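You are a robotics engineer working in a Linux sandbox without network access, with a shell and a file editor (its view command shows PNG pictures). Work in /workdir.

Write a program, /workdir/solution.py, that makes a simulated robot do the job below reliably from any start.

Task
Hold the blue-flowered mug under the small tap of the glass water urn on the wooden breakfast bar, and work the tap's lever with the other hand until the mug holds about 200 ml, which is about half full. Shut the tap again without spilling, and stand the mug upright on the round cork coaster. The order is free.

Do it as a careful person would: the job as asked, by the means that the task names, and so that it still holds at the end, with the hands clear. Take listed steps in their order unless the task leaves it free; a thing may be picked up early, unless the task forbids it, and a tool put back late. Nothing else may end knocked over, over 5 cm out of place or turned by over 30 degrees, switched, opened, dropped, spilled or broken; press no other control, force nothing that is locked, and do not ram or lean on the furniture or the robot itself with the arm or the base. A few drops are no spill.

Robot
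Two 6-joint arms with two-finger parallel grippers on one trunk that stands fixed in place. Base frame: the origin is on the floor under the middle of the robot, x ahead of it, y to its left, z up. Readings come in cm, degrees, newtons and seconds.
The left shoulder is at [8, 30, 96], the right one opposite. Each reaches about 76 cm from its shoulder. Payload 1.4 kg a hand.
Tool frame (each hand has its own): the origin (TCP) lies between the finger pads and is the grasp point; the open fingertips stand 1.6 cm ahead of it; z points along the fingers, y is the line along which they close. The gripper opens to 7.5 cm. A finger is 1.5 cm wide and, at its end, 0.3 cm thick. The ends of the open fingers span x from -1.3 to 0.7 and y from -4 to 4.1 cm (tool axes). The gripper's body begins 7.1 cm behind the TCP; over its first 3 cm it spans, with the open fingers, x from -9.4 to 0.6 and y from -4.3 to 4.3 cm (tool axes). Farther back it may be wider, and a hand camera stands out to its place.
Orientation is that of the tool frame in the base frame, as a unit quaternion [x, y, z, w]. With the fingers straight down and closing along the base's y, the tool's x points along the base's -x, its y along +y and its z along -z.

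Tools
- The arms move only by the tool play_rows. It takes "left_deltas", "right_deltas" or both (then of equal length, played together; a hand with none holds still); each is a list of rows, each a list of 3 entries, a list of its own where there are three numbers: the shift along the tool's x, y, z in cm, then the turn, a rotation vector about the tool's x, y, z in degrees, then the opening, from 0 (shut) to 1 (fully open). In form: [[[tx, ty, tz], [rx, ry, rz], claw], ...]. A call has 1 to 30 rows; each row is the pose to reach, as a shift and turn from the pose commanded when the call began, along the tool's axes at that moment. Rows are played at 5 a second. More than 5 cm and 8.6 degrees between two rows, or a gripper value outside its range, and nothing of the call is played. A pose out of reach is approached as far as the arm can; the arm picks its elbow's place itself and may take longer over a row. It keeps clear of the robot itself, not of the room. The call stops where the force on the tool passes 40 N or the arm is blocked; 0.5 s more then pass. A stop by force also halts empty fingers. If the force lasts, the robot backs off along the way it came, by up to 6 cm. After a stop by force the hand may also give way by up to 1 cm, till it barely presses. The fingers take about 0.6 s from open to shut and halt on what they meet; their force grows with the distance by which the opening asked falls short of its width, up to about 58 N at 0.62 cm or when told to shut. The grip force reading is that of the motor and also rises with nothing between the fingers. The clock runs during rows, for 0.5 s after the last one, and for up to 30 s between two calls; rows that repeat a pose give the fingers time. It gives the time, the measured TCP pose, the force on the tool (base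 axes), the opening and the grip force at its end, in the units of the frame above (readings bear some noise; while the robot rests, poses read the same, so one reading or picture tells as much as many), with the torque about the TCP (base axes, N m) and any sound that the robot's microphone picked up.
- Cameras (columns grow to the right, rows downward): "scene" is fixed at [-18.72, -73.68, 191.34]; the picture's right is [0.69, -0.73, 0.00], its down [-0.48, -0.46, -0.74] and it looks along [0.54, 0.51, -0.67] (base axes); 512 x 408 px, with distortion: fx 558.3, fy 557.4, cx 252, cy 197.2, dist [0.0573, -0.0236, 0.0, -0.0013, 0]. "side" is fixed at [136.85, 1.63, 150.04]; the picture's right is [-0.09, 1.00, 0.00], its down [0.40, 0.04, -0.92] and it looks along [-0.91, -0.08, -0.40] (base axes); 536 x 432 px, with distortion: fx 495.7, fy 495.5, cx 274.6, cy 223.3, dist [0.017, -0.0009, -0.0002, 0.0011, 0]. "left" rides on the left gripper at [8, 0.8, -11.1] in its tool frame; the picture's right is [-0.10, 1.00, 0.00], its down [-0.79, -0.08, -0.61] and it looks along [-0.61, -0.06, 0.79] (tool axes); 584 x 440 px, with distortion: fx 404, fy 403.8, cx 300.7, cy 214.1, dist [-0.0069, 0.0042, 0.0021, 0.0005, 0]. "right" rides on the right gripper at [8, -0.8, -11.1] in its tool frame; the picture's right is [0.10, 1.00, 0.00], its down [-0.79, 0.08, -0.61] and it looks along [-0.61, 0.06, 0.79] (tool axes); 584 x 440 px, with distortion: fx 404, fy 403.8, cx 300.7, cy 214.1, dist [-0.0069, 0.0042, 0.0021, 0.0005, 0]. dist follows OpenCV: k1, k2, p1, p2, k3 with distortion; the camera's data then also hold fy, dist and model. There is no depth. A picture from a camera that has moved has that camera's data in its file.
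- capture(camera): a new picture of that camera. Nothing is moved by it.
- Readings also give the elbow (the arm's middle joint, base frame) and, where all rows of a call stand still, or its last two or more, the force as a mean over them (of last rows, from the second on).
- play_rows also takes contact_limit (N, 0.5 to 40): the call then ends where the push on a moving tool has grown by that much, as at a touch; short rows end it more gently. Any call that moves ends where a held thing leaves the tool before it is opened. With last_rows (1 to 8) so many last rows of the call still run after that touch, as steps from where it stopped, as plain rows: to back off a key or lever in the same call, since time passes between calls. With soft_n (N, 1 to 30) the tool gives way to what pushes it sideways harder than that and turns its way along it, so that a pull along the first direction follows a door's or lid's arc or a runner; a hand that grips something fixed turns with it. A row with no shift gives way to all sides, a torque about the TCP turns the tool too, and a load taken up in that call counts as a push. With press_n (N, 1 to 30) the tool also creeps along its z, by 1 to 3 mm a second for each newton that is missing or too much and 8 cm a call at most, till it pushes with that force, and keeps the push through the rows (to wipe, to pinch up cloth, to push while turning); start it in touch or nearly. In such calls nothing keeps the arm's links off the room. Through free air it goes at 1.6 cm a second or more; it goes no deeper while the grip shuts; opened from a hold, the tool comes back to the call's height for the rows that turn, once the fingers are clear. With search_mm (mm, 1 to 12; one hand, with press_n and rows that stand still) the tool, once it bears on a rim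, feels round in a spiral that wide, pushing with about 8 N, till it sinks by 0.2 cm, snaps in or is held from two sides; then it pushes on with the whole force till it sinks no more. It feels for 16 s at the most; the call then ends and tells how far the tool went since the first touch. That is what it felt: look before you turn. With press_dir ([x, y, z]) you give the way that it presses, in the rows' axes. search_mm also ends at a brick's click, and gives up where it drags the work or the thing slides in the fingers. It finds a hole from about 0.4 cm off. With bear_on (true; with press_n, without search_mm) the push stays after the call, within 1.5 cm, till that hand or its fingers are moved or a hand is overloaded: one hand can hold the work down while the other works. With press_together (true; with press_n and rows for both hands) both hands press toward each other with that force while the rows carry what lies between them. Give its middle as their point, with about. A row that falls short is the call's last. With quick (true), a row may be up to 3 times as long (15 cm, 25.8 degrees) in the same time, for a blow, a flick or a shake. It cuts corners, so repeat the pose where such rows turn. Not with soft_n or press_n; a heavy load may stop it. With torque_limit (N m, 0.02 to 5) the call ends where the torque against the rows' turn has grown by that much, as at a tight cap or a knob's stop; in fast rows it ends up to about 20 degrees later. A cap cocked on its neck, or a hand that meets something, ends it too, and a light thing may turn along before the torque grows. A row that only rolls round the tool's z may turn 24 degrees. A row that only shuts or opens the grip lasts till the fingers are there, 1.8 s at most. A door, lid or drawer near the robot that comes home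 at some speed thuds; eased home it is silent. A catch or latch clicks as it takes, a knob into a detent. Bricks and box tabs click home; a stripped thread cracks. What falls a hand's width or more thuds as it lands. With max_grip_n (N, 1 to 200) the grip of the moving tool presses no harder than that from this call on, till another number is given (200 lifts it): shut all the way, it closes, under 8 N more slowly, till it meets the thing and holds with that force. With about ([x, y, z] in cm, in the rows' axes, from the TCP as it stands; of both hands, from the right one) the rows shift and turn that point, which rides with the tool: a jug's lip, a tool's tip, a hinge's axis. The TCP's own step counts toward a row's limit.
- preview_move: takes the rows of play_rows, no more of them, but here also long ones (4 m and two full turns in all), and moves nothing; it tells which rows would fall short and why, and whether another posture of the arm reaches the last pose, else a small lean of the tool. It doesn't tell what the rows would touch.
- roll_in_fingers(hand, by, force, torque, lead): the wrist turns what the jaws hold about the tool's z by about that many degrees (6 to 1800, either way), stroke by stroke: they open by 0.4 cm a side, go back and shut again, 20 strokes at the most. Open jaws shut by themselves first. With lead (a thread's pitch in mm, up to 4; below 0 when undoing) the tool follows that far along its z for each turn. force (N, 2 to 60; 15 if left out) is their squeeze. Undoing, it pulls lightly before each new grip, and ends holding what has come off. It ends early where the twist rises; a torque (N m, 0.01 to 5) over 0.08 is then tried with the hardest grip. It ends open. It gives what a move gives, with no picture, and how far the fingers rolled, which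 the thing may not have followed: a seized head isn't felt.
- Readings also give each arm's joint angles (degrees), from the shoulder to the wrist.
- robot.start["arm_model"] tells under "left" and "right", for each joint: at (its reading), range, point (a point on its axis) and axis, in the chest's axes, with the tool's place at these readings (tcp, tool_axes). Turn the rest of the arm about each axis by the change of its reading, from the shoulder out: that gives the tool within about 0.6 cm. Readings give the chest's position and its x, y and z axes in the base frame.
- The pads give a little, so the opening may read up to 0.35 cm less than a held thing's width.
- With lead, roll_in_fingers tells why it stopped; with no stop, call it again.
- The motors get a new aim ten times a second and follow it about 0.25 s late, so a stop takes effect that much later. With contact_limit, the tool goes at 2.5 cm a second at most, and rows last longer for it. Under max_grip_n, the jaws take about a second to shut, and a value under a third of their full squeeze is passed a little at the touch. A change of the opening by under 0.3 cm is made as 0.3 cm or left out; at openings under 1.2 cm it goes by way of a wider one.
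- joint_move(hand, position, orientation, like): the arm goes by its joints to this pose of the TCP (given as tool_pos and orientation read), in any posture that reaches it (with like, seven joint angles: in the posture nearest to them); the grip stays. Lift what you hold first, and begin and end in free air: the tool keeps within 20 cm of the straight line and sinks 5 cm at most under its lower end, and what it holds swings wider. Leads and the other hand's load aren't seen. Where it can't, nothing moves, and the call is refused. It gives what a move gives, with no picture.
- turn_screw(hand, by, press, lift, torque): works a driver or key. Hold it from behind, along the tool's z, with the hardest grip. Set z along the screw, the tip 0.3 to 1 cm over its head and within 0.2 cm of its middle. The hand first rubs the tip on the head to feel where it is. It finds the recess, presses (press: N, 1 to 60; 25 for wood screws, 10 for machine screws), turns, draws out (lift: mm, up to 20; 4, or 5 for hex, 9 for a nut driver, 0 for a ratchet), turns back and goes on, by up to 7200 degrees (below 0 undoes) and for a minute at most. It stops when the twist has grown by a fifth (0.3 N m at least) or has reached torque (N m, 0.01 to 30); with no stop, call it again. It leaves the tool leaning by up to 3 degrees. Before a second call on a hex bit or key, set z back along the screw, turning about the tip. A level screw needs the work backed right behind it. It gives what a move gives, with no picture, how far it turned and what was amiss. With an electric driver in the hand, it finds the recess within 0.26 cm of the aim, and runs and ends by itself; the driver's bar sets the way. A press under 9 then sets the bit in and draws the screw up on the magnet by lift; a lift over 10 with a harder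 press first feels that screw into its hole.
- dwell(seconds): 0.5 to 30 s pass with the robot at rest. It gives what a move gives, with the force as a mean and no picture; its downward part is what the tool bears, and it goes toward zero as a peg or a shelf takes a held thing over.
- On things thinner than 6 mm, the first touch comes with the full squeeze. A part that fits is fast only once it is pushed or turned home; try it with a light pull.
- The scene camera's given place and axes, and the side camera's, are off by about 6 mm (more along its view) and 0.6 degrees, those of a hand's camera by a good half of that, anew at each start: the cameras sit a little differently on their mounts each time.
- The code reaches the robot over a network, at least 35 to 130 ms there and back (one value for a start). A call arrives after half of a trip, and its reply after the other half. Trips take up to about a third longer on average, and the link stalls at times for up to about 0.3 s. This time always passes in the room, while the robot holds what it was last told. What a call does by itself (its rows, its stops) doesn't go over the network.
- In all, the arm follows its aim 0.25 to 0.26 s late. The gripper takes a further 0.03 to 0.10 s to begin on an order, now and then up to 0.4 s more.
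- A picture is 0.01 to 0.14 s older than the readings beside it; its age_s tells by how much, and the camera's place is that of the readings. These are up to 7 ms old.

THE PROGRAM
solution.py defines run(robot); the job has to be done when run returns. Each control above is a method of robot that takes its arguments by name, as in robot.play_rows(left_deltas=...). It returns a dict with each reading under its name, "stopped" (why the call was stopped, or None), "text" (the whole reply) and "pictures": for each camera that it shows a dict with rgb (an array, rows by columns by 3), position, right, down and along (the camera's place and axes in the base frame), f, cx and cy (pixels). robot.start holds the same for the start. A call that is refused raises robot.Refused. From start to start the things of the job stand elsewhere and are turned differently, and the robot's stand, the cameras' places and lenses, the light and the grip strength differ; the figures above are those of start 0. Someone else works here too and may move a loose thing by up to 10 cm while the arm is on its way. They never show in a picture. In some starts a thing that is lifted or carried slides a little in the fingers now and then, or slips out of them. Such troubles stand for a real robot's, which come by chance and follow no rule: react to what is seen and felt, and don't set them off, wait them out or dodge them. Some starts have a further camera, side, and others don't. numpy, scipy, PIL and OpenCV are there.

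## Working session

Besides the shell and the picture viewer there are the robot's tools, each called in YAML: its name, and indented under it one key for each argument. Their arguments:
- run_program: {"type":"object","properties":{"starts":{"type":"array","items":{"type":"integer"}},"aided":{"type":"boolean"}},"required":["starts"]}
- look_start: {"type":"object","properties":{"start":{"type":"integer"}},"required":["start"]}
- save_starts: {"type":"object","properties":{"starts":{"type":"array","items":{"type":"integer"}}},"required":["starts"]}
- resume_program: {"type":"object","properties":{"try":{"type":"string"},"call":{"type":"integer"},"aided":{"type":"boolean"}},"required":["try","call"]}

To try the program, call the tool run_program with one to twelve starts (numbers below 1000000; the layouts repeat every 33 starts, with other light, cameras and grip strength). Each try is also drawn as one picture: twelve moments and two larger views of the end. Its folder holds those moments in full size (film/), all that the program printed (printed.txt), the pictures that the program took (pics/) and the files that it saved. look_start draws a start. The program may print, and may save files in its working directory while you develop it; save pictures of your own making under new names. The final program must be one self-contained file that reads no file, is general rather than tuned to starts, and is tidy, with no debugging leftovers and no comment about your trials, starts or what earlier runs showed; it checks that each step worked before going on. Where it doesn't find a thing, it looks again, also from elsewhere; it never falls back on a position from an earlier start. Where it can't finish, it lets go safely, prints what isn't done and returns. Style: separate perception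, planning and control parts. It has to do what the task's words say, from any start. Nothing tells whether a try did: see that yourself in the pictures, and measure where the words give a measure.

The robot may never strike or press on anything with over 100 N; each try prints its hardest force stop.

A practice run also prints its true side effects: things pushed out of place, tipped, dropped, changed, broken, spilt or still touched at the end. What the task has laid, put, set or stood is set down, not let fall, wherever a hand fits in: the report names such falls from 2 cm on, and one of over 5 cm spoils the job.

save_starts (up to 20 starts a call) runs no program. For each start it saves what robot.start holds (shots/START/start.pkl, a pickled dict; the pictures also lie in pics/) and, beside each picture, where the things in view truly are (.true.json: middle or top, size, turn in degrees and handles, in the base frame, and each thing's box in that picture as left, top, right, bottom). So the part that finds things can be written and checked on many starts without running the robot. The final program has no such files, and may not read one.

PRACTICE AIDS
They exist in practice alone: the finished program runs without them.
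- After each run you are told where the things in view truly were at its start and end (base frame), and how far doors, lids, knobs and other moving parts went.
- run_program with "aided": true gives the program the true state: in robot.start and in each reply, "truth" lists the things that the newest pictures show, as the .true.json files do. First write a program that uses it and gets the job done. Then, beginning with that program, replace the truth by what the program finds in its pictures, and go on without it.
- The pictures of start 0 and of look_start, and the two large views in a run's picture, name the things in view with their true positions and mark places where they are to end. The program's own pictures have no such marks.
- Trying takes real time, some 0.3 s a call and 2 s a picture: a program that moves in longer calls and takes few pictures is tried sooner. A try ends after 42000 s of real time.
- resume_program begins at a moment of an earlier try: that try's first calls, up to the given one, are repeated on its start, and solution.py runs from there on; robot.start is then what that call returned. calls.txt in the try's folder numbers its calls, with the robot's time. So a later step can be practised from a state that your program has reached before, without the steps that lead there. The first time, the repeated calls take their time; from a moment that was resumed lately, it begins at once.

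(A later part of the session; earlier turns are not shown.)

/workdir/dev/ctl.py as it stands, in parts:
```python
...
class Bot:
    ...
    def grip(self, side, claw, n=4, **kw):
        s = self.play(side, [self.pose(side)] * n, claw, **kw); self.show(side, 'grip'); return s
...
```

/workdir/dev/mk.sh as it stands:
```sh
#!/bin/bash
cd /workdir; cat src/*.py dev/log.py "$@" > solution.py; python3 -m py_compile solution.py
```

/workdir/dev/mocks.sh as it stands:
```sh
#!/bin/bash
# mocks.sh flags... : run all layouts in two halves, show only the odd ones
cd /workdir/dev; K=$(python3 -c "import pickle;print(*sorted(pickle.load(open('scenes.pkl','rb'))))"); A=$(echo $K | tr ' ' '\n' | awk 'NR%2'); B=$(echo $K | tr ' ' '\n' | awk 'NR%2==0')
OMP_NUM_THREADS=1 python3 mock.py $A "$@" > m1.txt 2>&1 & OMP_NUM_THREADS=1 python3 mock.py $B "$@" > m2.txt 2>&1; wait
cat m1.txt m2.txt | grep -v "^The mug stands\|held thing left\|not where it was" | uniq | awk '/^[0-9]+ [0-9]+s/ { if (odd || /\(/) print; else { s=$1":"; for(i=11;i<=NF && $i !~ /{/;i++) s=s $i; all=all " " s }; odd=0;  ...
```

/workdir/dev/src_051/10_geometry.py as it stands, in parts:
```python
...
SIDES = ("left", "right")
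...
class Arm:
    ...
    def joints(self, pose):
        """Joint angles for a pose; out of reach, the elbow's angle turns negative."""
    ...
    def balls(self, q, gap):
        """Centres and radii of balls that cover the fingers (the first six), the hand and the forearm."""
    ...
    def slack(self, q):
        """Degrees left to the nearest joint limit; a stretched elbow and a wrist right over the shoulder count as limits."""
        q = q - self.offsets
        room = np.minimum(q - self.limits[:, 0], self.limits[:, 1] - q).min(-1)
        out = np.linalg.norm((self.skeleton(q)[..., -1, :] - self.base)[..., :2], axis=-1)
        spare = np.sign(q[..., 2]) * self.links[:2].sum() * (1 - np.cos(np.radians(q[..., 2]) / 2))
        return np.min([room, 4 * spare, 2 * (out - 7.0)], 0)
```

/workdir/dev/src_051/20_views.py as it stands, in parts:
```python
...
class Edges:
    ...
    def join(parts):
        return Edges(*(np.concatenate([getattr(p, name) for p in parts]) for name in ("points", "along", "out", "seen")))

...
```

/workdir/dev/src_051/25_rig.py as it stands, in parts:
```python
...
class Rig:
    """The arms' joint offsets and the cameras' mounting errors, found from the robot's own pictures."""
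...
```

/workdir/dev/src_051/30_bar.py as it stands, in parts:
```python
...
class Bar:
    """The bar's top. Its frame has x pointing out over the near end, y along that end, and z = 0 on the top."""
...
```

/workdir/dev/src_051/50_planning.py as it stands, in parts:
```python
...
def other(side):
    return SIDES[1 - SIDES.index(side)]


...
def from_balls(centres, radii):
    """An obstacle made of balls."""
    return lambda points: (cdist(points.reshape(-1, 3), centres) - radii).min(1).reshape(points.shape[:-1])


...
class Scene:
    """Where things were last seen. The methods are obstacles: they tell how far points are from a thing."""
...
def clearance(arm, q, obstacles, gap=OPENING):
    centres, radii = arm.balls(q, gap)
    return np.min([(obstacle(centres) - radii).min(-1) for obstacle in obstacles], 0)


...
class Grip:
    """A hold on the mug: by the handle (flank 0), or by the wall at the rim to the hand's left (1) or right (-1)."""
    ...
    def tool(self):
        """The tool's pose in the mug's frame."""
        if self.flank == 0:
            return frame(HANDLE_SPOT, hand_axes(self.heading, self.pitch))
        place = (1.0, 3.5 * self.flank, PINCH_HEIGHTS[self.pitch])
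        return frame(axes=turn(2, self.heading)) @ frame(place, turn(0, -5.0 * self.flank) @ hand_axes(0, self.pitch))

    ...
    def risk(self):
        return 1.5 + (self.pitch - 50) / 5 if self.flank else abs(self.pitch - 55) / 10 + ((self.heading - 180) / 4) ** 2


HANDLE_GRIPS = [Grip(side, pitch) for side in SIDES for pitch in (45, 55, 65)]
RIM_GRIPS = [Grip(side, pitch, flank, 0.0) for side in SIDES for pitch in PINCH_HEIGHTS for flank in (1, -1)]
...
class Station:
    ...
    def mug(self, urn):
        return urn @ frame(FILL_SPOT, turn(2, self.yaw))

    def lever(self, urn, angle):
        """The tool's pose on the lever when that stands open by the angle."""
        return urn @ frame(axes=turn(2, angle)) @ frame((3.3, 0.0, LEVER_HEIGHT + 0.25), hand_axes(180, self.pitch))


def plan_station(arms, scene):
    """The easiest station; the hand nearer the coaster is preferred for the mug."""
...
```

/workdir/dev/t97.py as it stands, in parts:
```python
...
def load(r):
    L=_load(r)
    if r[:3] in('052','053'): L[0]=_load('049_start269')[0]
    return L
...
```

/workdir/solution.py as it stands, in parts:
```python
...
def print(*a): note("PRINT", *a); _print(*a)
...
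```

```bash
cd /workdir && cp dev/solution_051.py solution.py; python3 - <<'E'
import re
L=open('runs/054_start269/out.txt').read().split('\n')
for i,l in enumerate(L):
    if 'RESULT' in l:
        pre=[x for x in L[:i] if 'look left' in x][-1]; ch=[x for x in L[:i] if 'pattern' in x][-1]
        post=L[i:i+12]
        print(l[6:30]); print('   ',pre[:110]); print('   ',ch)
        k=0
        for x in post:
            if ('fingers' in x and '4.4' in x) or 'SOUND' in x: print('   ',x[:150])
            if 'look' in x: print('   ',x[:110]); break
E
grep -n "pick_up" runs/054_start269/out.txt | tail -1
```

```text
RESULT 7.15 6.9 75 0.82 
      #26 [284.6] look left TRUE mug [57.03 18.51 96.6 ] yaw 140.0 tilt 14 lever -0.0
       pattern [ 1.18 12.59  0.12  0.02 -0.01  0.06] 0.94 903
      #29 [290.2] fingers left 4.4 gap 4.4 F [1.1, 0.6, 1.0] off [0.17 0.01 0.1 ]
      #31 [292.8] look left TRUE mug [54.91 20.59 95.7 ] yaw 135.0 tilt 0 lever -0.0
RESULT 7.15 7.7 75 0.82 
      #46 [304.9] look left TRUE mug [57.55 18.74 97.4 ] yaw 141.0 tilt 28 lever -0.0
       pattern [ 0.39 17.92 -0.46  0.21 -0.   -0.  ] 0.88 900
      #49 [312.7] fingers left 4.4 gap 4.4 F [-0.6, -1.4, 1.7] off [0.1  0.15 0.43]
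      #51 [315.5] look left TRUE mug [53.99 22.26 95.7 ] yaw 134.0 tilt 0 lever -0.0
RESULT 7.15 7.25 75 0.82
      #69 [329.8] look left TRUE mug [55.14 21.41 97.3 ] yaw 136.0 tilt 25 lever -0.0
       pattern [-0.06 14.43  0.26  0.19 -0.02  0.07] 0.89 903
      #72 [338.0] fingers left 4.4 gap 4.4 F [2.0, 0.7, 3.3] off [0.36 0.39 0.34]
      #74 [340.8] look left TRUE mug [51.1 26.2 95.1] yaw 127.0 tilt 17 lever -0.0
RESULT 6.8 7.25 75 None 
      #84 [345.7] look left TRUE mug [51.23 25.99 95.3 ] yaw 121.0 tilt 12 lever -0.0
       pattern [-0.06 14.43  0.26  0.19 -0.02  0.07] 0.89 903
      #88 [351.3] fingers left 4.4 gap 4.35 F [-1.8, 1.0, 0.2] off [-0.12 -0.38 -0.04]
      #90 [354.0] look left TRUE mug [53.18 23.8  95.7 ] yaw 116.0 tilt 0 lever -0.0
RESULT 7.15 7.7 70 0.83 
      #106 [368.9] look left TRUE mug [54.73 22.12 97.5 ] yaw 128.0 tilt 30 lever -0.0
       pattern [ 2.   20.39 -1.06  0.01 -0.03 -0.01] 0.93 906
      #109 [377.5] fingers left 4.4 gap 4.42 F [0.6, 2.0, 2.8] off [ 0.2  -0.02  1.66]
      #111 [380.4] look left TRUE mug [50.66 27.05 95.1 ] yaw 129.0 tilt 10 lever -0.0
RESULT 7.15 6.9 75 0.82 
      #136 [417.9] look left TRUE mug [53.74 23.21 96.2 ] yaw 136.0 tilt 6 lever -0.0
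       pattern [ 1.4  11.94 -0.89  0.2   0.02  0.07] 0.9 887
      #139 [423.7] fingers left 4.4 gap 4.42 F [0.5, -0.6, 1.5] off [-0.03 -0.15 -0.1 ]
      #141 [426.2] look left TRUE mug [53.06 24.44 95.7 ] yaw 137.0 tilt 0 lever -0.0
RESULT 7.15 7.7 75 0.82 
      #159 [440.9] look left TRUE mug [55.23 21.81 97.3 ] yaw 140.0 tilt 26 lever -0.0
       pattern [-0.36 19.83 -0.03  0.01  0.02  0.06] 0.92 886
      #162 [449.5] fingers left 4.4 gap 4.39 F [0.2, 1.0, 2.1] off [0.2  0.16 0.42]
      #164 [452.3] look left TRUE mug [50.44 26.51 95.2 ] yaw 132.0 tilt 13 lever -0.0
RESULT 7.15 7.25 75 None
      #172 [455.9] look left TRUE mug [50.44 26.51 95.2 ] yaw 132.0 tilt 13 lever -0.0
       pattern [-0.36 19.83 -0.03  0.01  0.02  0.06] 0.92 886
      #173 [455.9] look left TRUE mug [50.44 26.51 95.2 ] yaw 132.0 tilt 13 lever -0.0
RESULT 6.8 7.25 75 0.82 
      #196 [491.6] look left TRUE mug [52.84 24.21 96.6 ] yaw 136.0 tilt 13 lever -0.0
       pattern [ 0.56 21.72 -0.55  0.07 -0.04 -0.01] 0.88 896
      #199 [500.4] fingers left 4.4 gap 4.42 F [-0.2, 1.2, 0.5] off [0.1  0.   0.25]
      #201 [503.2] look left TRUE mug [49.91 27.59 95.1 ] yaw 131.0 tilt 9 lever -0.0
RESULT 7.15 7.7 70 None 
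      #215 [513.5] look left TRUE mug [49.39 28.57 95.8 ] yaw 130.0 tilt 10 lever -0.0
       pattern [-1.13 14.23  0.77  0.11 -0.01  0.03] 0.89 918
      #218 [519.4] fingers left 4.4 gap 4.4 F [-0.2, 1.6, 2.2] off [0.1  0.21 0.59]
    SOUND 219 ['heard: crash']
      #220 [522.1] look left TRUE mug [-1117.88  -721.57 -6008.7 ] yaw -105.0 tilt 147 lever -0.0
339:#203 [503.2] pick_up Grip(side='left', pitch=70, flank=0, heading=180.0)
```

```bash
cd /workdir && cat > dev/t96.py <<'E'
exec(open('/workdir/dev/lib.py').read())
S=pickle.load(open('/workdir/dev/scenes.pkl','rb'))
out=[]
def note(*a):
    if a[0].strip()=='station': out.append(a[1])
for k in sorted(S):
    name,bp,u,c,m=S[k]; rig=Rig(pickle.load(open(f'/workdir/shots/{k}/start.pkl','rb'))); sc=Scene(Bar(bp),u,c,m); row=[]
    for p in (55,60,65):
        HANDLE_GRIPS[:]=[Grip(s,p) for s in SIDES]
        try:
            st=plan_station(rig.arms,sc); H=rig.arms[st.grip.side]; W=rig.arms[other(st.grip.side)]
            q=H.joints(st.mug(u)@st.grip.tool()); turning=st.lever(u,np.linspace(-3,st.angle,5)); cs,r=W.balls(W.joints(turning),2.0)
            sw=from_balls(cs.reshape(-1,3),np.tile(r,len(turning)))
            row.append(f'{out[-1][0]-st.grip.risk():5.1f} {st.grip.side[0]}{st.yaw:5.0f} sl{H.slack(q):3.0f} '+' '.join(f'{clearance(H,q,[o],1.0):4.1f}' for o in (sc.from_furniture,sc.from_tap,sw)))
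        except Trouble: row.append('none'.ljust(33))
    print(f'{k:4d}',' | '.join(row),np.round(q) if k in(0,1,3) else '')
E
python3 dev/t96.py; sed -n 130,235p src/10_geometry.py
```

```text
   0   4.4 l  -55 sl 12  6.4  5.6  1.3 |   2.3 l  -65 sl 13  5.1  6.6  1.9 |   0.4 l  -70 sl 15  3.9  6.7  2.6 [-28.  40.  44.  38. -37.  21.]
   1   3.3 l  -70 sl  9  6.6  5.9  1.1 |   1.3 l  -70 sl 15  5.3  6.5  1.8 |   0.1 l  -75 sl 14  4.1  6.6  3.3 [-11.  39.  43.  54. -54.  40.]
   2   1.5 l  -80 sl 10  5.3  6.2  2.0 |   0.2 l  -80 sl 17  5.3  6.4  2.9 |   0.1 l  -85 sl 16  4.0  6.4  4.2 
   3 none                              |   3.0 l  -65 sl 15  4.9  6.6  1.2 |   1.1 l  -70 sl 14  3.6  6.7  2.6 [-11.  40.  43.  49. -51.  35.]
   4   6.2 l  -75 sl  8  6.1  6.1  1.4 |   4.1 l  -75 sl 12  5.2  6.5  2.2 |   3.3 l  -75 sl 16  3.9  6.6  2.9 
   5   0.3 l  -90 sl 14  3.8  6.1  2.8 |   0.1 l  -90 sl 18  4.3  6.2  3.7 |   0.1 l  -90 sl 19  3.9  6.4  4.5 
   6  12.4 l  -60 sl  4  6.4  5.7  0.7 |   3.2 l  -60 sl 11  5.1  6.6  1.4 |   1.0 l  -65 sl 14  3.8  6.8  2.0 
   7 none                              |  14.9 l  -60 sl  3  5.2  6.6  0.6 |   3.1 l  -60 sl 10  4.0  6.9  1.4 
   8   8.8 r  100 sl 26  2.1  5.7  1.4 |   7.5 r  100 sl 33  2.5  6.0  2.3 |   6.7 r  100 sl 41  3.0  6.1  2.4 
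   9   7.0 l  -60 sl 11  6.8  5.7  0.7 |   2.4 l  -65 sl 13  5.5  6.6  1.2 |   0.4 l  -70 sl 14  4.2  6.7  2.6 
  10 none                              |  12.2 r   60 sl 11  5.5  6.6  1.2 |  10.5 r   65 sl 15  4.3  6.8  2.0 
  11 none                              |   4.4 l  -60 sl  9  5.3  6.6  0.6 |   1.4 l  -65 sl 11  4.0  6.8  2.0 
  12   9.6 l  -60 sl  9  6.2  5.7  1.5 |   6.7 l  -70 sl 10  4.7  6.5  1.8 |   5.1 l  -75 sl 13  3.5  6.6  3.3 
  13 none                              |   3.3 l  -65 sl 14  5.1  6.6  1.2 |   1.3 l  -70 sl 14  3.8  6.7  2.6 
  14   0.3 l  -90 sl 16  3.8  6.1  2.8 |   0.1 l  -90 sl 20  4.3  6.2  3.7 |   0.1 l  -90 sl 20  3.8  6.4  4.5 
  15 none                              |   4.4 l  -65 sl 13  5.1  6.6  0.8 |   1.9 l  -70 sl 12  3.8  6.7  2.2 
  16   0.3 l  -90 sl 20  3.8  6.1  2.8 |   0.1 l  -90 sl 24  4.3  6.2  3.7 |   0.1 l  -95 sl 14  3.9  6.3  4.9 
  17   2.6 l  -70 sl 13  6.4  5.9  1.1 |   0.5 l  -75 sl 14  5.2  6.5  2.5 |   0.1 l  -75 sl 20  3.9  6.6  3.3 
  18   8.8 r  100 sl 28  2.1  5.7  1.4 |   7.5 r  100 sl 36  2.5  6.0  2.3 |   6.4 r  105 sl 39  2.0  5.9  1.8 
  19   8.8 r  100 sl 48  2.1  5.7  1.4 |   7.5 r  100 sl 45  2.5  6.0  2.3 |   6.4 r  105 sl 36  2.0  5.9  1.8 
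  20   0.6 l  -85 sl 14  4.6  6.1  2.4 |   0.1 l  -85 sl 20  5.1  6.3  3.3 |   0.1 l  -90 sl 17  3.8  6.4  4.5 
  21  16.8 r   95 sl 12  2.9  6.0  0.8 |  14.3 r  100 sl 14  2.5  6.0  2.1 |  13.5 r  100 sl 21  3.0  6.1  3.0 
  22   1.0 l  -80 sl 16  5.3  6.2  2.0 |   0.2 l  -80 sl 21  5.2  6.4  2.9 |   0.1 l  -85 sl 15  3.9  6.4  4.2 
  23   1.0 l  -80 sl 17  5.3  6.2  2.0 |   0.1 l  -85 sl 16  5.1  6.3  3.3 |   0.1 l  -85 sl 23  3.9  6.4  4.2 
  27   8.8 r  100 sl 38  2.1  5.7  1.4 |   7.5 r  100 sl 45  2.5  6.0  2.3 |   6.4 r  105 sl 37  2.0  5.9  1.8 
  29   2.3 l  -75 sl  9  6.1  6.1  1.7 |   0.5 l  -75 sl 16  6.0  6.5  2.5 |   0.1 l  -80 sl 16  4.1  6.5  3.8 
  30   2.6 l  -70 sl 13  6.3  5.9  1.1 |   0.5 l  -75 sl 14  5.0  6.5  2.5 |   0.1 l  -80 sl 14  3.7  6.5  3.8 
  31   2.2 l  -75 sl  9  6.1  6.1  1.7 |   0.5 l  -75 sl 16  5.1  6.5  2.5 |   0.1 l  -80 sl 14  3.8  6.5  3.8 
class Arm:
    """Kinematics of one arm: yaw, shoulder, elbow, wrist pitch, wrist swing and roll."""

    STIFFNESS = np.array([140.0, 140.0, 140.0, 17.5, 17.5, 17.5])  # N cm per degree
    WIDEST_SWING = 82.0  # at 90 the wrist's other two joints line up

    def __init__(self, start, side):
        model = start["arm_model"][side]
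        chest = np.array(start["chest position"])
        point, axis = np.array(model["point"]) + chest, np.array(model["axis"])
        along = np.linalg.lstsq(np.c_[axis[6], -axis[5]], point[5] - point[6], rcond=None)[0][0]
        wrist = point[6] + along * axis[6]
        self.base = np.r_[point[0, :2], point[1, 2]]
        self.jut = np.linalg.norm(point[1] - self.base)
        self.links = np.linalg.norm(np.diff([point[1], point[3], point[4], wrist], axis=0), axis=1)
        self.tool = np.array(model["tool_axes"]) @ (model["tcp"] + chest - wrist)
        first = self.joints(frame(model["tcp"] + chest, np.array(model["tool_axes"]).T))
        ranges, at = np.array(model["range"])[[0, 1, 3, 4, 5, 6]], np.array(model["at"])[[0, 1, 3, 4, 5, 6]]
        self.limits = ranges + (first - at)[:, None]
        for k, either_way in ((0, np.abs(ranges[0]).min()), (4, self.WIDEST_SWING), (5, np.abs(ranges[5]).min())):
            self.limits[k] = -either_way, either_way
        self.offsets = np.zeros(6)  # true minus read joint angles
        self.bend = np.zeros(6)  # what a load adds to them

    def joints(self, pose):
        """Joint angles for a pose; out of reach, the elbow's angle turns negative."""
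        r = pose[..., :3, :3]
        wrist = pose[..., :3, 3] - r @ self.tool - self.base
        yaw = np.degrees(np.arctan2(wrist[..., 1], wrist[..., 0]))
        r = turn(2, -yaw) @ r
        pitch = np.arctan2(r[..., 0, 2], r[..., 2, 2]) % (2 * np.pi)
        swing = np.arcsin(np.clip(r[..., 1, 2], -1, 1))
        roll = np.arctan2(r[..., 1, 0], r[..., 1, 1])
        a, b, c = self.links
        out = np.hypot(wrist[..., 0], wrist[..., 1]) - self.jut - c * np.sin(pitch)
        high = wrist[..., 2] - c * np.cos(pitch)
        cosine = (out ** 2 + high ** 2 - a * a - b * b) / (2 * a * b)
        elbow, short = np.arccos(np.clip(cosine, -1, 1)), np.sqrt(2 * np.maximum(cosine - 1, 0))
        shoulder = np.arctan2(out, high) - np.arctan2(b * np.sin(elbow), a + b * np.cos(elbow))
        return np.stack([yaw, *np.degrees([shoulder, elbow - short, pitch - shoulder - elbow, swing, roll])], -1)

    def skeleton(self, q):
        """Shoulder, elbow, end of the forearm and middle of the wrist."""
        out = level(q[..., 0])
        points = [self.base + self.jut * out]
        for length, slope in zip(self.links, np.moveaxis(np.radians(np.cumsum(q[..., 1:4], -1)), -1, 0)):
            points.append(points[-1] + length * (np.sin(slope)[..., None] * out + np.cos(slope)[..., None] * UP))
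        return np.stack(points, -2)

    def pose(self, q):
        r = turn(2, q[..., 0]) @ turn(1, q[..., 1:4].sum(-1)) @ turn(0, -q[..., 4]) @ turn(2, q[..., 5])
        return frame(self.skeleton(q)[..., -1, :] + r @ self.tool, r)

    def balls(self, q, gap):
        """Centres and radii of balls that cover the fingers (the first six), the hand and the forearm."""
        hand = [(x, s * (gap / 2 + y), z, r) for x, y, z, r in ((0, 0, 0.7, 0.9), (-1, 0.2, -1.5, 1.6), (-2.2, 0.8, -4.6, 2.7))
                for s in (-1, 1)]
        hand += [(x, s * max(2.2, gap / 2), -8.0, 2.9) for x in (-2.2, -6.6) for s in (-1, 1)]
        hand = np.array(hand + [(8.6, 0, -11.9, 2.0), (4, 0, -12, 1.5), (-4.4, 0, -12, 3.6), (-4.4, 0, -16.6, 4.0)])
        pose, bones = self.pose(q), self.skeleton(q)
        elbow, end, wrist = (bones[..., k:k + 1, :] for k in (1, 2, 3))
        motor = wrist + 7.0 * np.cross(unit(wrist - end), level(q[..., :1] + 90))
        forearm = elbow + (end - elbow) * np.linspace(0, 1, 6)[:, None]
        centres = hand[:, :3] @ np.swapaxes(pose[..., :3, :3], -1, -2) + pose[..., None, :3, 3]
        return np.concatenate([centres, motor, forearm], -2), np.r_[hand[:, 3], 4.2, 6.0, np.full(5, 4.3)]

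    def true(self, read):
        """The tool's true pose for one that is read."""
        q = self.joints(read)
        return self.pose(q + self.offsets + self.bend) @ inverse(self.pose(q)) @ read

    def attainable(self, pose):
        """The nearest pose within reach, at the same height: the wrist gives up some turn, a stretched arm some distance."""
        for _ in range(3):
            q = self.joints(pose)
            if self.slack(q) > 2:
                break
            nearer = self.joints(shifted(pose, -np.arange(0, 15, 0.1)[:, None] * level(q[0])))
            q = nearer[np.argmax(nearer[:, 2] > 14)]
            place = self.pose(q)[:3, 3]
            q[3:] = (np.clip(q - self.offsets, self.limits[:, 0] + 1.5, self.limits[:, 1] - 1.5) + self.offsets)[3:]
            pose = frame(place, self.pose(q)[:3, :3])
        return pose

    def as_read(self, q):
        """The pose to command for true joint angles, kept within the arm's reach."""
        low = np.maximum(self.limits[:, 0] + 0.5, (-180, -180, 4, -180, -180, -180))
        return self.pose(np.clip(q - self.offsets - self.bend, low, self.limits[:, 1] - 0.5))

    def friction(self, q):
        """Degrees by which each joint trails its command."""
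        stretch = np.hypot(*(self.skeleton(q)[-1] - self.base)[:2])
        return np.array([0.35, 0.017 * stretch, 0.55, 0.4, 0.4, 0.3])

    def sag(self, pose, weight, centre):
        """Joint angles to add to a command so that the arm bears a weight that acts at a point of the tool frame."""
        heights = (self.pose(self.joints(pose) + 0.01 * np.eye(7, 6, -1)) @ np.r_[centre, 1.0])[:, 2]
        return weight * (heights[1:] - heights[0]) / np.radians(0.01) / self.STIFFNESS

    def slack(self, q):
        """Degrees left to the nearest joint limit; a stretched elbow and a wrist right over the shoulder count as limits."""
        q = q - self.offsets
        room = np.minimum(q - self.limits[:, 0], self.limits[:, 1] - q).min(-1)
        out = np.linalg.norm((self.skeleton(q)[..., -1, :] - self.base)[..., :2], axis=-1)
        spare = np.sign(q[..., 2]) * self.links[:2].sum() * (1 - np.cos(np.radians(q[..., 2]) / 2))
        return np.min([room, 4 * spare, 2 * (out - 7.0)], 0)
```

```bash
cd /workdir && python3 - <<'E'
p='src/50_planning.py'; s=open(p).read()
s=s.replace('''        return 1.5 + (self.pitch - 50) / 5 if self.flank else abs(self.pitch - 55) / 10 + ((self.heading - 180) / 4) ** 2
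''','''        if self.flank:
            return 1.5 + (self.pitch - 50) / 5
        return abs(self.pitch - 55) / 10 + max(self.pitch - 60, 0) / 5 + ((self.heading - 180) / 4) ** 2
''')
s=s.replace('for pitch in (45, 55, 65)]','for pitch in (45, 55, 60, 65)]')
open(p,'w').write(s)
E
cat dev/cmp.sh; head -3 dev/cmp_new.txt | cut -c1-300; time bash dev/mocks.sh; bash dev/mocks.sh -u;  bash dev/mocks.sh -s
```

```text
#!/bin/bash
# cmp.sh tag : all mock kinds, results in dev/cmp_<tag>.txt
cd /workdir; : > dev/cmp_$1.txt
for f in "" -s -m -t -u; do bash dev/mocks.sh $f > /dev/null; cat dev/m1.txt dev/m2.txt | sed "s/^/[$f] /" >> dev/cmp_$1.txt; done
for s in 1; do for f in -s -m; do SEED=$s bash dev/mocks.sh $f > /dev/null; cat dev/m1.txt dev/m2.txt | sed "s/^/[$f$s] /" >> dev/cmp_$1.txt; done; done
[] The mug stands on the coaster with about 201 ml of water.
[] 0 205s calls 73 pics 54 water 201 off 0.0 rR lH {'furn': 3.2, 'arms': 2.8, 'slack': 8.6, 'tap': 3.8, 'mug': 1.3, 'inset': 4.8, 'mug-urn': 4.3} 6
[] The mug stands on the coaster with about 201 ml of water.
30 188s calls 70 pics 50 water 201 off 0.0 rH lH {'furn': 3.6, 'arms': 2.3, 'slack': 10.9, 'tap': 3.1, 'mug': (-0.1, 1), 'inset': 3.3, 'mug-urn': 4.3} 7
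 0:rRlH 2:rRlH 4:rHlH 6:rHlH 8:rRrHlH 10:rRlRrHlH 12:rRrRlH 14:rHlH 16:rRrRlH 18:rRlHrHlH 20:rHlH 22:rHlH 27:rRrHlH 1:rRlH 3:rHlH 5:rRlH 7:rHlH 9:rRrHlH 11:rRrHlH 13:lH 15:rRrHlH 17:rRlH 19:rRrHlH 21:rRlHrHlH 23:rRrHlH 29:rRrHlH 31:rRrHlH
0 246s calls 88 pics 65 water 191 off 0.0 rR lH lH {'furn': 2.3, 'arms': 2.8, 'slack': 5.0, 'tap': 3.8, 'mug': (0.9, 57), 'inset': 4.8, 'mug-urn': 4.3} 9
2 235s calls 86 pics 62 water 191 off 0.0 rR lH lH {'furn': 3.2, 'arms': 2.6, 'slack': 4.9, 'tap': 4.0, 'mug': (0.9, 56), 'inset': 4.0, 'mug-urn': 2.9} 8
8 295s calls 110 pics 76 water 199 off 0.0 rR rH rH lH {'furn': (-0.4, 66), 'arms': 2.9, 'slack': 4.3, 'tap': 3.3, 'mug': (0.7, 57), 'inset': 3.9, 'mug-urn': 4.4} 10
14 237s calls 86 pics 62 water 191 off 0.0 rH lH lH {'furn': 3.2, 'arms': 2.5, 'slack': 2.1, 'tap': 3.1, 'mug': (0.9, 56), 'inset': 1.9, 'mug-urn': 1.9} 8
27 292s calls 110 pics 77 water 199 off 0.0 rR rH rH lH {'furn': 1.7, 'arms': 2.1, 'slack': 10.5, 'tap': 3.4, 'mug': (0.8, 57), 'inset': 3.5, 'mug-urn': 1.9} 9
30 229s calls 85 pics 61 water 191 off 0.0 rH lH lH {'furn': 3.4, 'arms': 2.3, 'slack': 10.9, 'tap': 3.1, 'mug': (-0.1, 1), 'inset': 3.3, 'mug-urn': 4.3} 9
1 224s calls 82 pics 59 water 191 off 0.0 rR lH lH {'furn': 3.6, 'arms': 1.9, 'slack': 11.0, 'tap': 4.0, 'mug': (0.3, 54), 'inset': 5.5, 'mug-urn': 4.6} 8
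3 230s calls 83 pics 60 water 190 off 0.0 rH lH lH {'furn': 2.0, 'arms': 2.8, 'slack': 8.7, 'tap': 4.0, 'mug': (0.8, 54), 'inset': 4.2, 'mug-urn': 4.1} 8
11 287s calls 110 pics 78 water 200 off 0.0 rR rH lH lH5 {'furn': 2.4, 'arms': 2.3, 'slack': 5.5, 'tap': 4.0, 'mug': (0.5, 67), 'inset': 5.5, 'mug-urn': 4.3} 11
13 219s calls 79 pics 53 water 200 off 0.0 lH lH {'furn': 2.2, 'arms': 2.8, 'slack': 5.2, 'tap': 4.0, 'mug': (0.8, 41), 'inset': 4.5, 'mug-urn': 4.5} 7
17 256s calls 94 pics 65 water 200 off 0.0 rR lH lH {'furn': 3.6, 'arms': 2.3, 'slack': 9.0, 'tap': 3.8, 'mug': (0.4, 55), 'inset': 4.1, 'mug-urn': 4.4} 9
21 334s calls 124 pics 88 water 199 off 0.0 rR lH rH rH lH {'furn': 1.7, 'arms': 2.7, 'slack': 5.0, 'tap': 2.8, 'mug': (0.8, 71), 'inset': 6.8, 'mug-urn': 4.4} 11
29 287s calls 110 pics 78 water 199 off 0.0 rR rH lH lH {'furn': 3.6, 'arms': 2.3, 'slack': 8.9, 'tap': 3.8, 'mug': (0.8, 68), 'inset': 1.9, 'mug-urn': 1.9} 8
31 255s calls 96 pics 72 water 191 off 0.0 rR rH lH lH {'furn': 3.6, 'arms': 2.3, 'slack': 2.9, 'tap': 4.0, 'mug': (0.3, 67), 'inset': 4.1, 'mug-urn': 4.3} 10
 4:rHlHlH10lH 6:rHlHlH 10:rRlRrHrHlH 12:rRrRlHlH 16:rRrRlHlH 18:rRlHrHrHlH 20:rHlHlH 22:rHlHlH 5:rRlHlH 7:rHlHlH 9:rRrHlHlH 15:rRrHlHlH5lH 19:rRrHrHlH 23:rRrHlHlH
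2 231s calls 83 pics 60 water 201 off 0.0 rR lH lH {'furn': 3.6, 'arms': 2.6, 'slack': 11.0, 'tap': 3.6, 'mug': (0.9, 30), 'inset': 5.7, 'mug-urn': 2.1} 8
8 295s calls 110 pics 76 water 200 off 0.0 rR rH rH lH {'furn': (-0.4, 51), 'arms': 2.9, 'slack': 4.3, 'tap': 3.3, 'mug': (0.7, 42), 'inset': 3.9, 'mug-urn': 4.4} 10
14 233s calls 84 pics 61 water 198 off 0.0 rH lH lH {'furn': 3.6, 'arms': 2.5, 'slack': 11.0, 'tap': 2.1, 'mug': (0.9, 31), 'inset': 3.7, 'mug-urn': 1.9} 7
27 265s calls 98 pics 71 water 201 off 0.0 rR rH rH lH {'furn': 2.5, 'arms': 2.1, 'slack': 10.5, 'tap': 3.7, 'mug': (0.8, 29), 'inset': 3.5, 'mug-urn': 1.9} 8
30 224s calls 82 pics 59 water 201 off 0.0 rH lH lH {'furn': 3.6, 'arms': 2.3, 'slack': 10.9, 'tap': 3.1, 'mug': (-0.1, 1), 'inset': 3.3, 'mug-urn': 4.3} 8
3 203s calls 69 pics 49 water 201 off 0.0 rH lH {'furn': 3.6, 'arms': 2.8, 'slack': 6.0, 'tap': 4.0, 'mug': (0.8, 18), 'inset': 4.2, 'mug-urn': 4.3} 7
13 192s calls 67 pics 48 water 201 off 0.0 lH lH {'furn': 2.2, 'arms': 2.8, 'slack': 5.2, 'tap': 4.0, 'mug': (0.8, 18), 'inset': 4.5, 'mug-urn': 4.5} 7
29 237s calls 87 pics 63 water 201 off 0.0 rR rH lH {'furn': 3.6, 'arms': 2.3, 'slack': 10.9, 'tap': 3.8, 'mug': (0.9, 34), 'inset': 1.9, 'mug-urn': 1.9} 6
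31 250s calls 93 pics 70 water 201 off 0.0 rR rH rH lH {'furn': 3.6, 'arms': 2.3, 'slack': 2.9, 'tap': 4.0, 'mug': (0.3, 30), 'inset': 4.1, 'mug-urn': 4.3} 9
 0:rRrRlH 4:rHlHlH 6:rHlHlH 10:rRlRrHrHlH 12:rRrRlH 16:rRrRrRlH 18:rRlHrHrHlH 20:rHlH 22:rHrHlH 1:rRlH 5:rRlHlH 7:rHrHlH 9:rRrHlHlH 11:rRrHlH 15:rRrHlH 17:rRrRlH 19:rRrHrHlH 21:rRrRrHlH 23:rRrHlH
real	1m37.055s
user	3m4.167s
sys	0m6.275s
```

```bash
cd /workdir && grep -E "^\[-[ust]1?\] (8|18|19|27) " dev/cmp_new.txt | cut -c1-220; cat dev/cmp.py; (bash dev/cmp.sh p60 > /dev/null 2>&1; python3 dev/cmp.py new p60) 2>&1 | tail -40
```

```text
[-s] 8 264s calls 99 pics 72 water 201 off 0.0 rR rH rH lH {'furn': (-0.2, 51), 'arms': 2.4, 'slack': 4.3, 'tap': 2.6, 'mug': (0.7, 42), 'inset': 3.9, 'mug-urn': 4.4} 8
[-s] 18 317s calls 122 pics 90 water 202 off 0.0 rR lH rH rH lH {'furn': (0.9, 55), 'arms': 1.8, 'slack': 10.9, 'tap': 3.8, 'mug': 1.0, 'inset': 3.8, 'mug-urn': 3.5} 10
[-s] 27 248s calls 93 pics 71 water 198 off 0.0 rR rH rH lH {'furn': 2.0, 'arms': 1.8, 'slack': 10.6, 'tap': 2.7, 'mug': (0.8, 29), 'inset': 3.6, 'mug-urn': 1.9} 7
[-s] 19 251s calls 94 pics 72 water 201 off 0.0 rR rH rH lH {'furn': 2.0, 'arms': 1.8, 'slack': 8.3, 'tap': 3.0, 'mug': 1.1, 'inset': 6.3, 'mug-urn': 4.4} 9
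[-t] 8 264s calls 99 pics 72 water 203 off 0.0 rR rH rH lH {'furn': (-0.2, 51), 'arms': 2.4, 'slack': 4.3, 'tap': 2.6, 'mug': (0.7, 42), 'inset': 3.9, 'mug-urn': 4.4} 8
[-t] 18 297s calls 112 pics 86 water 196 off 0.0 rR lH rH rH lH {'furn': (0.9, 55), 'arms': 1.8, 'slack': 10.9, 'tap': 3.8, 'mug': 1.0, 'inset': 3.8, 'mug-urn': 3.5} 9
[-t] 27 256s calls 96 pics 73 water 195 off 0.0 rR rH rH lH {'furn': (0.9, 40), 'arms': 1.8, 'slack': 10.6, 'tap': 2.7, 'mug': (0.8, 41), 'inset': 3.5, 'mug-urn': 1.9} 8
[-t] 19 257s calls 96 pics 73 water 196 off 0.0 rR rH rH lH {'furn': (0.9, 40), 'arms': 1.8, 'slack': 8.3, 'tap': 3.0, 'mug': 1.1, 'inset': 6.3, 'mug-urn': 4.4} 9
[-u] 8 283s calls 108 pics 76 water 199 off 0.0 rR rH rH lH {'furn': (-0.2, 64), 'arms': 2.4, 'slack': 4.3, 'tap': 2.6, 'mug': (0.7, 55), 'inset': 3.9, 'mug-urn': 4.4} 9
[-u] 18 317s calls 122 pics 90 water 200 off 0.0 rR lH rH rH lH {'furn': (0.9, 67), 'arms': 1.8, 'slack': 10.9, 'tap': 3.8, 'mug': 1.0, 'inset': 3.8, 'mug-urn': 3.5} 9
[-u] 27 277s calls 106 pics 77 water 200 off 0.0 rR rH rH lH {'furn': (0.9, 52), 'arms': 1.8, 'slack': 10.6, 'tap': 2.7, 'mug': (0.8, 53), 'inset': 3.5, 'mug-urn': 1.9} 8
[-u] 19 277s calls 106 pics 77 water 200 off 0.0 rR rH rH lH {'furn': (0.9, 52), 'arms': 1.8, 'slack': 8.3, 'tap': 3.0, 'mug': 1.1, 'inset': 6.3, 'mug-urn': 4.4} 10
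[-s1] 8 264s calls 98 pics 72 water 201 off 0.0 rR rH rH lH {'furn': (-0.2, 51), 'arms': 2.4, 'slack': 4.3, 'tap': 2.6, 'mug': 1.1, 'inset': 3.9, 'mug-urn': 4.4} 9
[-s1] 18 289s calls 108 pics 83 water 201 off 0.0 rR rR lH rH lH {'furn': 2.0, 'arms': 1.8, 'slack': 10.7, 'tap': 4.0, 'mug': 1.3, 'inset': 3.8, 'mug-urn': 3.5} 11
[-s1] 27 249s calls 93 pics 71 water 198 off 0.0 rR rH rH lH {'furn': 2.0, 'arms': 1.8, 'slack': 10.6, 'tap': 2.7, 'mug': (0.9, 29), 'inset': 3.7, 'mug-urn': 1.9} 9
[-s1] 19 250s calls 93 pics 71 water 201 off 0.0 rR rH rH lH {'furn': 2.0, 'arms': 1.8, 'slack': 8.3, 'tap': 3.0, 'mug': (0.5, 29), 'inset': 6.3, 'mug-urn': 4.4} 11
import re,sys,numpy as np
for tag in sys.argv[1:]:
    T=open(f'/workdir/dev/cmp_{tag}.txt').read().splitlines(); R=[l for l in T if re.match(r'\[.*?\] \d+ \d+s',l)]
    print('==',tag,len(R),'runs; not done',sum('Not done' in l for l in T),'no free way',sum('no free way' in l for l in T),'tracebacks',sum('Traceback' in l for l in T),'mean s %.0f'%np.mean([int(re.search(r' (\d+)s',l).group(1)) for l in R]))
    print('   failed:',[l[:10] for l in R if float(re.search(r'off ([\d.]+)',l).group(1))>1])
    for k in ('furn','arms','tap','mug-urn','inset','slack'):
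        v=sorted((float(m.group(1)),' '.join(l.split()[:2])) for l in R if (m:=re.search("'"+k+r"': \(?([-0-9.]+)",l)))
        print('  ',k,np.percentile([a for a,_ in v],[2,5,10,25,50]).round(1),v[:5])
Still running in the background as job /tmp/bash_jobs.1000/570c633bb646 (pid 18406).
```

```bash
cd /workdir && tail -18 /tmp/bash_jobs.1000/570c633bb646/stdout | cut -c1-250
```

```text
        v=sorted((float(m.group(1)),' '.join(l.split()[:2])) for l in R if (m:=re.search("'"+k+r"': \(?([-0-9.]+)",l)))
        print('  ',k,np.percentile([a for a,_ in v],[2,5,10,25,50]).round(1),v[:5])
== new 196 runs; not done 1 no free way 0 tracebacks 0 mean s 241
   failed: ['[-m] 31 33']
   furn [0.8 0.9 1.9 2.2 2.8] [(-0.2, '[-s1] 8'), (-0.2, '[-s] 8'), (-0.2, '[-t] 8'), (-0.2, '[-u] 8'), (0.9, '[-s] 18')]
   arms [1.7 1.7 1.7 2.1 2.5] [(1.7, '[-m1] 22'), (1.7, '[-m1] 23'), (1.7, '[-m1] 7'), (1.7, '[-m] 22'), (1.7, '[-m] 23')]
   tap [1.9 2.1 2.5 2.8 3.7] [(1.9, '[-m1] 16'), (1.9, '[-m] 16'), (1.9, '[-t] 16'), (1.9, '[-u] 16'), (1.9, '[] 16')]
   mug-urn [1.9 1.9 1.9 3.5 4.2] [(1.9, '[-m1] 14'), (1.9, '[-m1] 16'), (1.9, '[-m1] 22'), (1.9, '[-m1] 27'), (1.9, '[-m1] 29')]
   inset [1.9 1.9 2.1 3.8 4.5] [(1.9, '[-m1] 14'), (1.9, '[-m1] 29'), (1.9, '[-m] 29'), (1.9, '[-s1] 14'), (1.9, '[-s1] 29')]
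   slack [1.9 2.1 2.8 4.8 8.4] [(1.6, '[-s1] 23'), (1.7, '[-s1] 15'), (1.7, '[-s] 4'), (1.9, '[-s1] 5'), (1.9, '[-s] 5')]
== p60 196 runs; not done 1 no free way 0 tracebacks 0 mean s 244
   failed: ['[-m] 31 33']
   furn [1.3 1.5 1.7 2.4 3.2] [(-0.4, '[-s] 8'), (-0.4, '[-t] 8'), (-0.4, '[-u] 8'), (-0.3, '[-s1] 8'), (1.5, '[-m1] 4')]
   arms [1.7 1.9 2.  2.3 2.5] [(1.7, '[-m1] 7'), (1.7, '[-m] 7'), (1.7, '[-s1] 7'), (1.7, '[-s] 7'), (1.7, '[-t] 7')]
   tap [1.9 2.1 2.5 3.1 3.7] [(1.9, '[-m1] 16'), (1.9, '[-m] 16'), (1.9, '[-t] 16'), (1.9, '[-u] 16'), (1.9, '[] 16')]
   mug-urn [1.9 1.9 1.9 3.2 4.2] [(1.9, '[-m1] 14'), (1.9, '[-m1] 16'), (1.9, '[-m1] 22'), (1.9, '[-m1] 27'), (1.9, '[-m1] 29')]
   inset [1.9 1.9 2.1 3.8 4.5] [(1.9, '[-m1] 14'), (1.9, '[-m1] 29'), (1.9, '[-m] 29'), (1.9, '[-s1] 14'), (1.9, '[-s1] 29')]
   slack [1.9 2.4 2.9 4.9 8. ] [(1.5, '[-t] 22'), (1.5, '[-u] 22'), (1.9, '[-s1] 5'), (1.9, '[-s] 5'), (1.9, '[-t] 5')]
```

```bash
cd /workdir && rm -rf dev/src_055 && cp -r src dev/src_055 && bash dev/mk.sh && wc solution.py
```

```text
 1959 11694 96473 solution.py
```

run_program:
  starts: [415,326,315,318,305,404,423,417,334,358,365,409]
  aided: true

```text
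start 415: the program ran to its end; ended at 334 s after 200 calls; force stops 0; side effects: none; picture: runs/055_start415/film.png
truly, at the start (base frame, cm): floral mug middle [38.5, -19.4, 100.0], turned -38.0 degrees; cork coaster middle [68.7, 12.0, 95.3], turned -94.0 degrees; kitchen-side bar stool middle [53.7, -46.7, 34.5], turned 135.0 degrees; water filter urn middle [60.6, -16.5, 107.5], turned -135.0 degrees
truly, at the end (base frame, cm): floral mug middle [66.6, 12.0, 100.7], turned 176.0 degrees; cork coaster middle [68.7, 12.0, 95.3], turned -94.0 degrees; water filter urn middle [60.6, -16.5, 107.5], turned -135.0 degrees; water filter urn tap middle [52.4, -8.3, 113.1], turned to -0.0 degrees (shut 0.0, open 80.0)
truly, parts that move: water filter urn tap turns from 0 (shut) to 80 (open) degrees: 0 at the start, 0 to 20.2 on the way, -0 at the end
Could not stand it on the coaster this time, as a move ended early (stopped in row 8 (left hand): the held thing left the tool; the commanded pose is now the measured one).
The mug stands on the coaster with about 199 ml of water.

start 326: the program ran to its end; ended at 256 s after 159 calls; force stops 0; side effects: none; picture: runs/055_start326/film.png
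truly, at the start (base frame, cm): floral mug middle [62.1, -29.4, 100.0], turned -107.0 degrees; cork coaster middle [70.8, 9.9, 95.3], turned -145.0 degrees; water filter urn tap middle [57.2, -9.0, 113.1], turned to 0.0 degrees (shut 0.0, open 80.0); water filter urn middle [68.8, -9.0, 107.5], turned -90.0 degrees
truly, at the end (base frame, cm): floral mug middle [69.0, 10.9, 100.7], turned 135.0 degrees; cork coaster middle [70.8, 9.9, 95.3], turned -145.0 degrees; water filter urn tap middle [57.2, -8.9, 113.1], turned to -0.0 degrees (shut 0.0, open 80.0)
truly, parts that move: water filter urn tap turns from 0 (shut) to 80 (open) degrees: 0 at the start, 0 to 34.7 on the way, -0 at the end
The mug stands on the coaster with about 197 ml of water.

start 315: the program ran to its end; ended at 443 s after 257 calls; force stops 0; side effects: none; picture: runs/055_start315/film.png
truly, at the start (base frame, cm): floral mug middle [53.0, -27.2, 100.0], turned -2.0 degrees; cork coaster middle [70.9, 17.1, 95.3], turned -36.0 degrees; water filter urn tap middle [58.4, -0.4, 113.1], turned to 0.0 degrees (shut 0.0, open 80.0)
truly, at the end (base frame, cm): floral mug middle [68.6, 17.7, 100.7], turned 162.0 degrees; cork coaster middle [70.8, 17.1, 95.3], turned -36.0 degrees
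truly, parts that move: water filter urn tap turns from 0 (shut) to 80 (open) degrees: 0 at the start, 0 to 20.7 on the way, -0 at the end
Could not fill the mug this time, as the mug is not where it was.
Could not fill the mug this time, as the mug has slipped.
Could not fill the mug this time, as the mug has slipped.
The mug stands on the coaster with about 195 ml of water.

start 318: the program ran to its end; ended at 324 s after 192 calls; force stops 0; side effects: none; picture: runs/055_start318/film.png
truly, at the start (base frame, cm): floral mug middle [57.0, -28.6, 100.0], turned -21.0 degrees; cork coaster middle [71.8, 9.3, 95.3], turned -43.0 degrees
truly, at the end (base frame, cm): floral mug middle [69.5, 9.8, 100.7], turned 161.0 degrees; cork coaster middle [71.8, 9.3, 95.3], turned -43.0 degrees
truly, parts that move: water filter urn tap turns from 0 (shut) to 80 (open) degrees: 0 at the start, 0 to 20.4 on the way, -0 at the end
The mug stands on the coaster with about 201 ml of water.

start 305: the program ran to its end; ended at 448 s after 258 calls; force stops 0; side effects: none; picture: runs/055_start305/film.png
truly, at the start (base frame, cm): floral mug middle [56.7, -32.7, 100.0], turned -33.0 degrees; cork coaster middle [75.3, 12.9, 95.3], turned -63.0 degrees; water filter urn tap middle [60.4, -7.4, 113.1], turned to 0.0 degrees (shut 0.0, open 80.0)
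truly, at the end (base frame, cm): floral mug middle [73.2, 13.4, 100.7], turned 160.0 degrees; cork coaster middle [75.3, 12.9, 95.3], turned -63.0 degrees
truly, parts that move: water filter urn tap turns from 0 (shut) to 80 (open) degrees: 0 at the start, 0 to 21.7 on the way, -0 at the end
Could not fill the mug this time, as the mug has slipped.
Could not fill the mug this time, as the mug is not where it was.
Could not fill the mug this time, as the mug is not seen under the tap.
The mug stands on the coaster with about 195 ml of water.

start 404: the program ran to its end; ended at 278 s after 169 calls; force stops 0; side effects: none; picture: runs/055_start404/film.png
truly, at the start (base frame, cm): floral mug middle [56.7, -32.7, 100.0], turned -33.0 degrees; cork coaster middle [75.3, 12.9, 95.3], turned -63.0 degrees; water filter urn tap middle [60.4, -7.4, 113.1], turned to 0.0 degrees (shut 0.0, open 80.0)
truly, at the end (base frame, cm): floral mug middle [73.0, 13.6, 100.7], turned 161.0 degrees; cork coaster middle [75.3, 12.9, 95.3], turned -63.0 degrees
truly, parts that move: water filter urn tap turns from 0 (shut) to 80 (open) degrees: 0 at the start, 0 to 20.8 on the way, -0 at the end
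The mug stands on the coaster with about 201 ml of water.

start 423: the program ran to its end; ended at 278 s after 158 calls; force stops 0; side effects: none; picture: runs/055_start423/film.png
truly, at the start (base frame, cm): floral mug middle [51.3, -31.1, 100.0], turned 118.0 degrees; cork coaster middle [71.3, 7.9, 95.3], turned -167.0 degrees
truly, at the end (base frame, cm): floral mug middle [69.4, 8.6, 100.7], turned 162.0 degrees; cork coaster middle [71.3, 7.9, 95.3], turned -167.0 degrees; water filter urn tap middle [56.7, -5.8, 113.1], turned to -0.0 degrees (shut 0.0, open 80.0); water filter urn middle [64.9, -14.0, 107.5], turned -135.0 degrees
truly, parts that move: water filter urn tap turns from 0 (shut) to 80 (open) degrees: 0 at the start, 0 to 20.8 on the way, -0 at the end
The mug stands on the coaster with about 191 ml of water.

start 417: the program ran to its end; ended at 530 s after 305 calls; force stops 0; side effects: none; picture: runs/055_start417/film.png
truly, at the start (base frame, cm): floral mug middle [57.0, -28.6, 100.0], turned -21.0 degrees; cork coaster middle [71.8, 9.3, 95.3], turned -43.0 degrees
truly, at the end (base frame, cm): floral mug middle [69.8, 9.9, 100.7], turned 157.0 degrees; cork coaster middle [71.8, 9.3, 95.3], turned -43.0 degrees
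truly, parts that move: water filter urn tap turns from 0 (shut) to 80 (open) degrees: 0 at the start, 0 to 19.9 on the way, -0 at the end
Could not fill the mug this time, as the mug is not where it was.
Could not fill the mug this time, as a move ended early (stopped in row 14 (right hand): the held thing left the tool; the commanded pose is now the measured one).
Could not fill the mug this time, as the mug has slid too far in the fingers.
Could not fill the mug this time, as a move ended early (stopped in row 2 (right hand): the held thing left the tool; the commanded pose is now the measured one).
Could not stand it on the coaster this time, as the mug has slid too far in the fingers.
The mug stands on the coaster with about 197 ml of water.

start 334: the program ran to its end; ended at 298 s after 159 calls; force stops 0; side effects: none; picture: runs/055_start334/film.png
truly, at the start (base frame, cm): floral mug middle [61.1, -15.7, 100.0], turned -141.0 degrees; cork coaster middle [48.9, 24.3, 95.3], turned 95.0 degrees; water filter urn tap middle [57.9, 11.8, 113.1], turned to 0.0 degrees (shut 0.0, open 80.0)
truly, at the end (base frame, cm): floral mug middle [47.2, 25.4, 100.7], turned 134.0 degrees; cork coaster middle [48.9, 24.3, 95.3], turned 95.0 degrees; water filter urn tap middle [57.9, 12.3, 113.1], turned to -0.0 degrees (shut 0.0, open 80.0)
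truly, parts that move: water filter urn tap turns from 0 (shut) to 80 (open) degrees: 0 at the start, 0 to 35 on the way, -0 at the end
Could not fill the mug this time, as the mug is not where it was.
Could not fill the mug this time, as a move ended early (stopped in row 12 (left hand): the held thing left the tool; the commanded pose is now the measured one).
The mug stands on the coaster with about 210 ml of water.

start 358: the program ran to its end; ended at 350 s after 204 calls; force stops 0; side effects: none; picture: runs/055_start358/film.png
truly, at the start (base frame, cm): floral mug middle [63.4, -20.2, 100.0], turned 174.0 degrees; cork coaster middle [57.4, 17.0, 95.3], turned 79.0 degrees; water filter urn tap middle [51.6, -4.0, 113.1], turned to 0.0 degrees (shut 0.0, open 80.0)
truly, at the end (base frame, cm): floral mug middle [55.7, 18.3, 100.7], turned 125.0 degrees; cork coaster middle [57.4, 17.0, 95.3], turned 79.0 degrees; water filter urn tap middle [51.6, -3.9, 113.1], turned to -0.0 degrees (shut 0.0, open 80.0)
truly, parts that move: water filter urn tap turns from 0 (shut) to 80 (open) degrees: 0 at the start, 0 to 35.4 on the way, -0 at the end
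Could not fill the mug this time, as the mug has slid too far in the fingers.
Could not fill the mug this time, as a move ended early (stopped in row 9 (right hand): the held thing left the tool; the commanded pose is now the measured one).
Could not fill the mug this time, as a move ended early (stopped in row 6 (left hand): the held thing left the tool; the commanded pose is now the measured one).
The mug stands on the coaster with about 203 ml of water.

start 365: the program ran to its end; ended at 314 s after 186 calls; force stops 0; side effects: none; picture: runs/055_start365/film.png
truly, at the start (base frame, cm): floral mug middle [59.1, -29.1, 100.0], turned 133.0 degrees; cork coaster middle [60.2, 8.3, 95.3], turned -79.0 degrees; water filter urn tap middle [53.8, -9.0, 113.1], turned to 0.0 degrees (shut 0.0, open 80.0)
truly, at the end (base frame, cm): floral mug middle [59.1, 9.7, 100.7], turned 114.0 degrees; cork coaster middle [60.2, 8.3, 95.3], turned -79.0 degrees; water filter urn tap middle [53.8, -8.7, 113.1], turned to -0.0 degrees (shut 0.0, open 80.0)
truly, parts that move: water filter urn tap turns from 0 (shut) to 80 (open) degrees: 0 at the start, 0 to 34.8 on the way, -0 at the end
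Could not fill the mug this time, as a move ended early (stopped in row 12 (left hand): the held thing left the tool; the commanded pose is now the measured one).
Could not fill the mug this time, as a move ended early (stopped in row 9 (left hand): the held thing left the tool; the commanded pose is now the measured one).
The mug stands on the coaster with about 195 ml of water.

start 409: the program ran to its end; ended at 442 s after 255 calls; force stops 0; side effects: none; picture: runs/055_start409/film.png
truly, at the start (base frame, cm): floral mug middle [61.9, -16.7, 100.0], turned 147.0 degrees; cork coaster middle [54.6, 11.2, 95.3], turned -78.0 degrees
truly, at the end (base frame, cm): floral mug middle [53.1, 12.6, 100.7], turned 124.0 degrees; cork coaster middle [54.6, 11.2, 95.3], turned -78.0 degrees
truly, parts that move: water filter urn tap turns from 0 (shut) to 80 (open) degrees: 0 at the start, 0 to 34.6 on the way, -0 at the end
Could not fill the mug this time, as the mug is not where it was.
Could not fill the mug this time, as the mug's handle is not where it was.
Could not fill the mug this time, as the mug has slid too far in the fingers.
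Could not fill the mug this time, as the mug has slid too far in the fingers.
Could not fill the mug this time, as the mug has slid too far in the fingers.
The mug stands on the coaster with about 203 ml of water.
```

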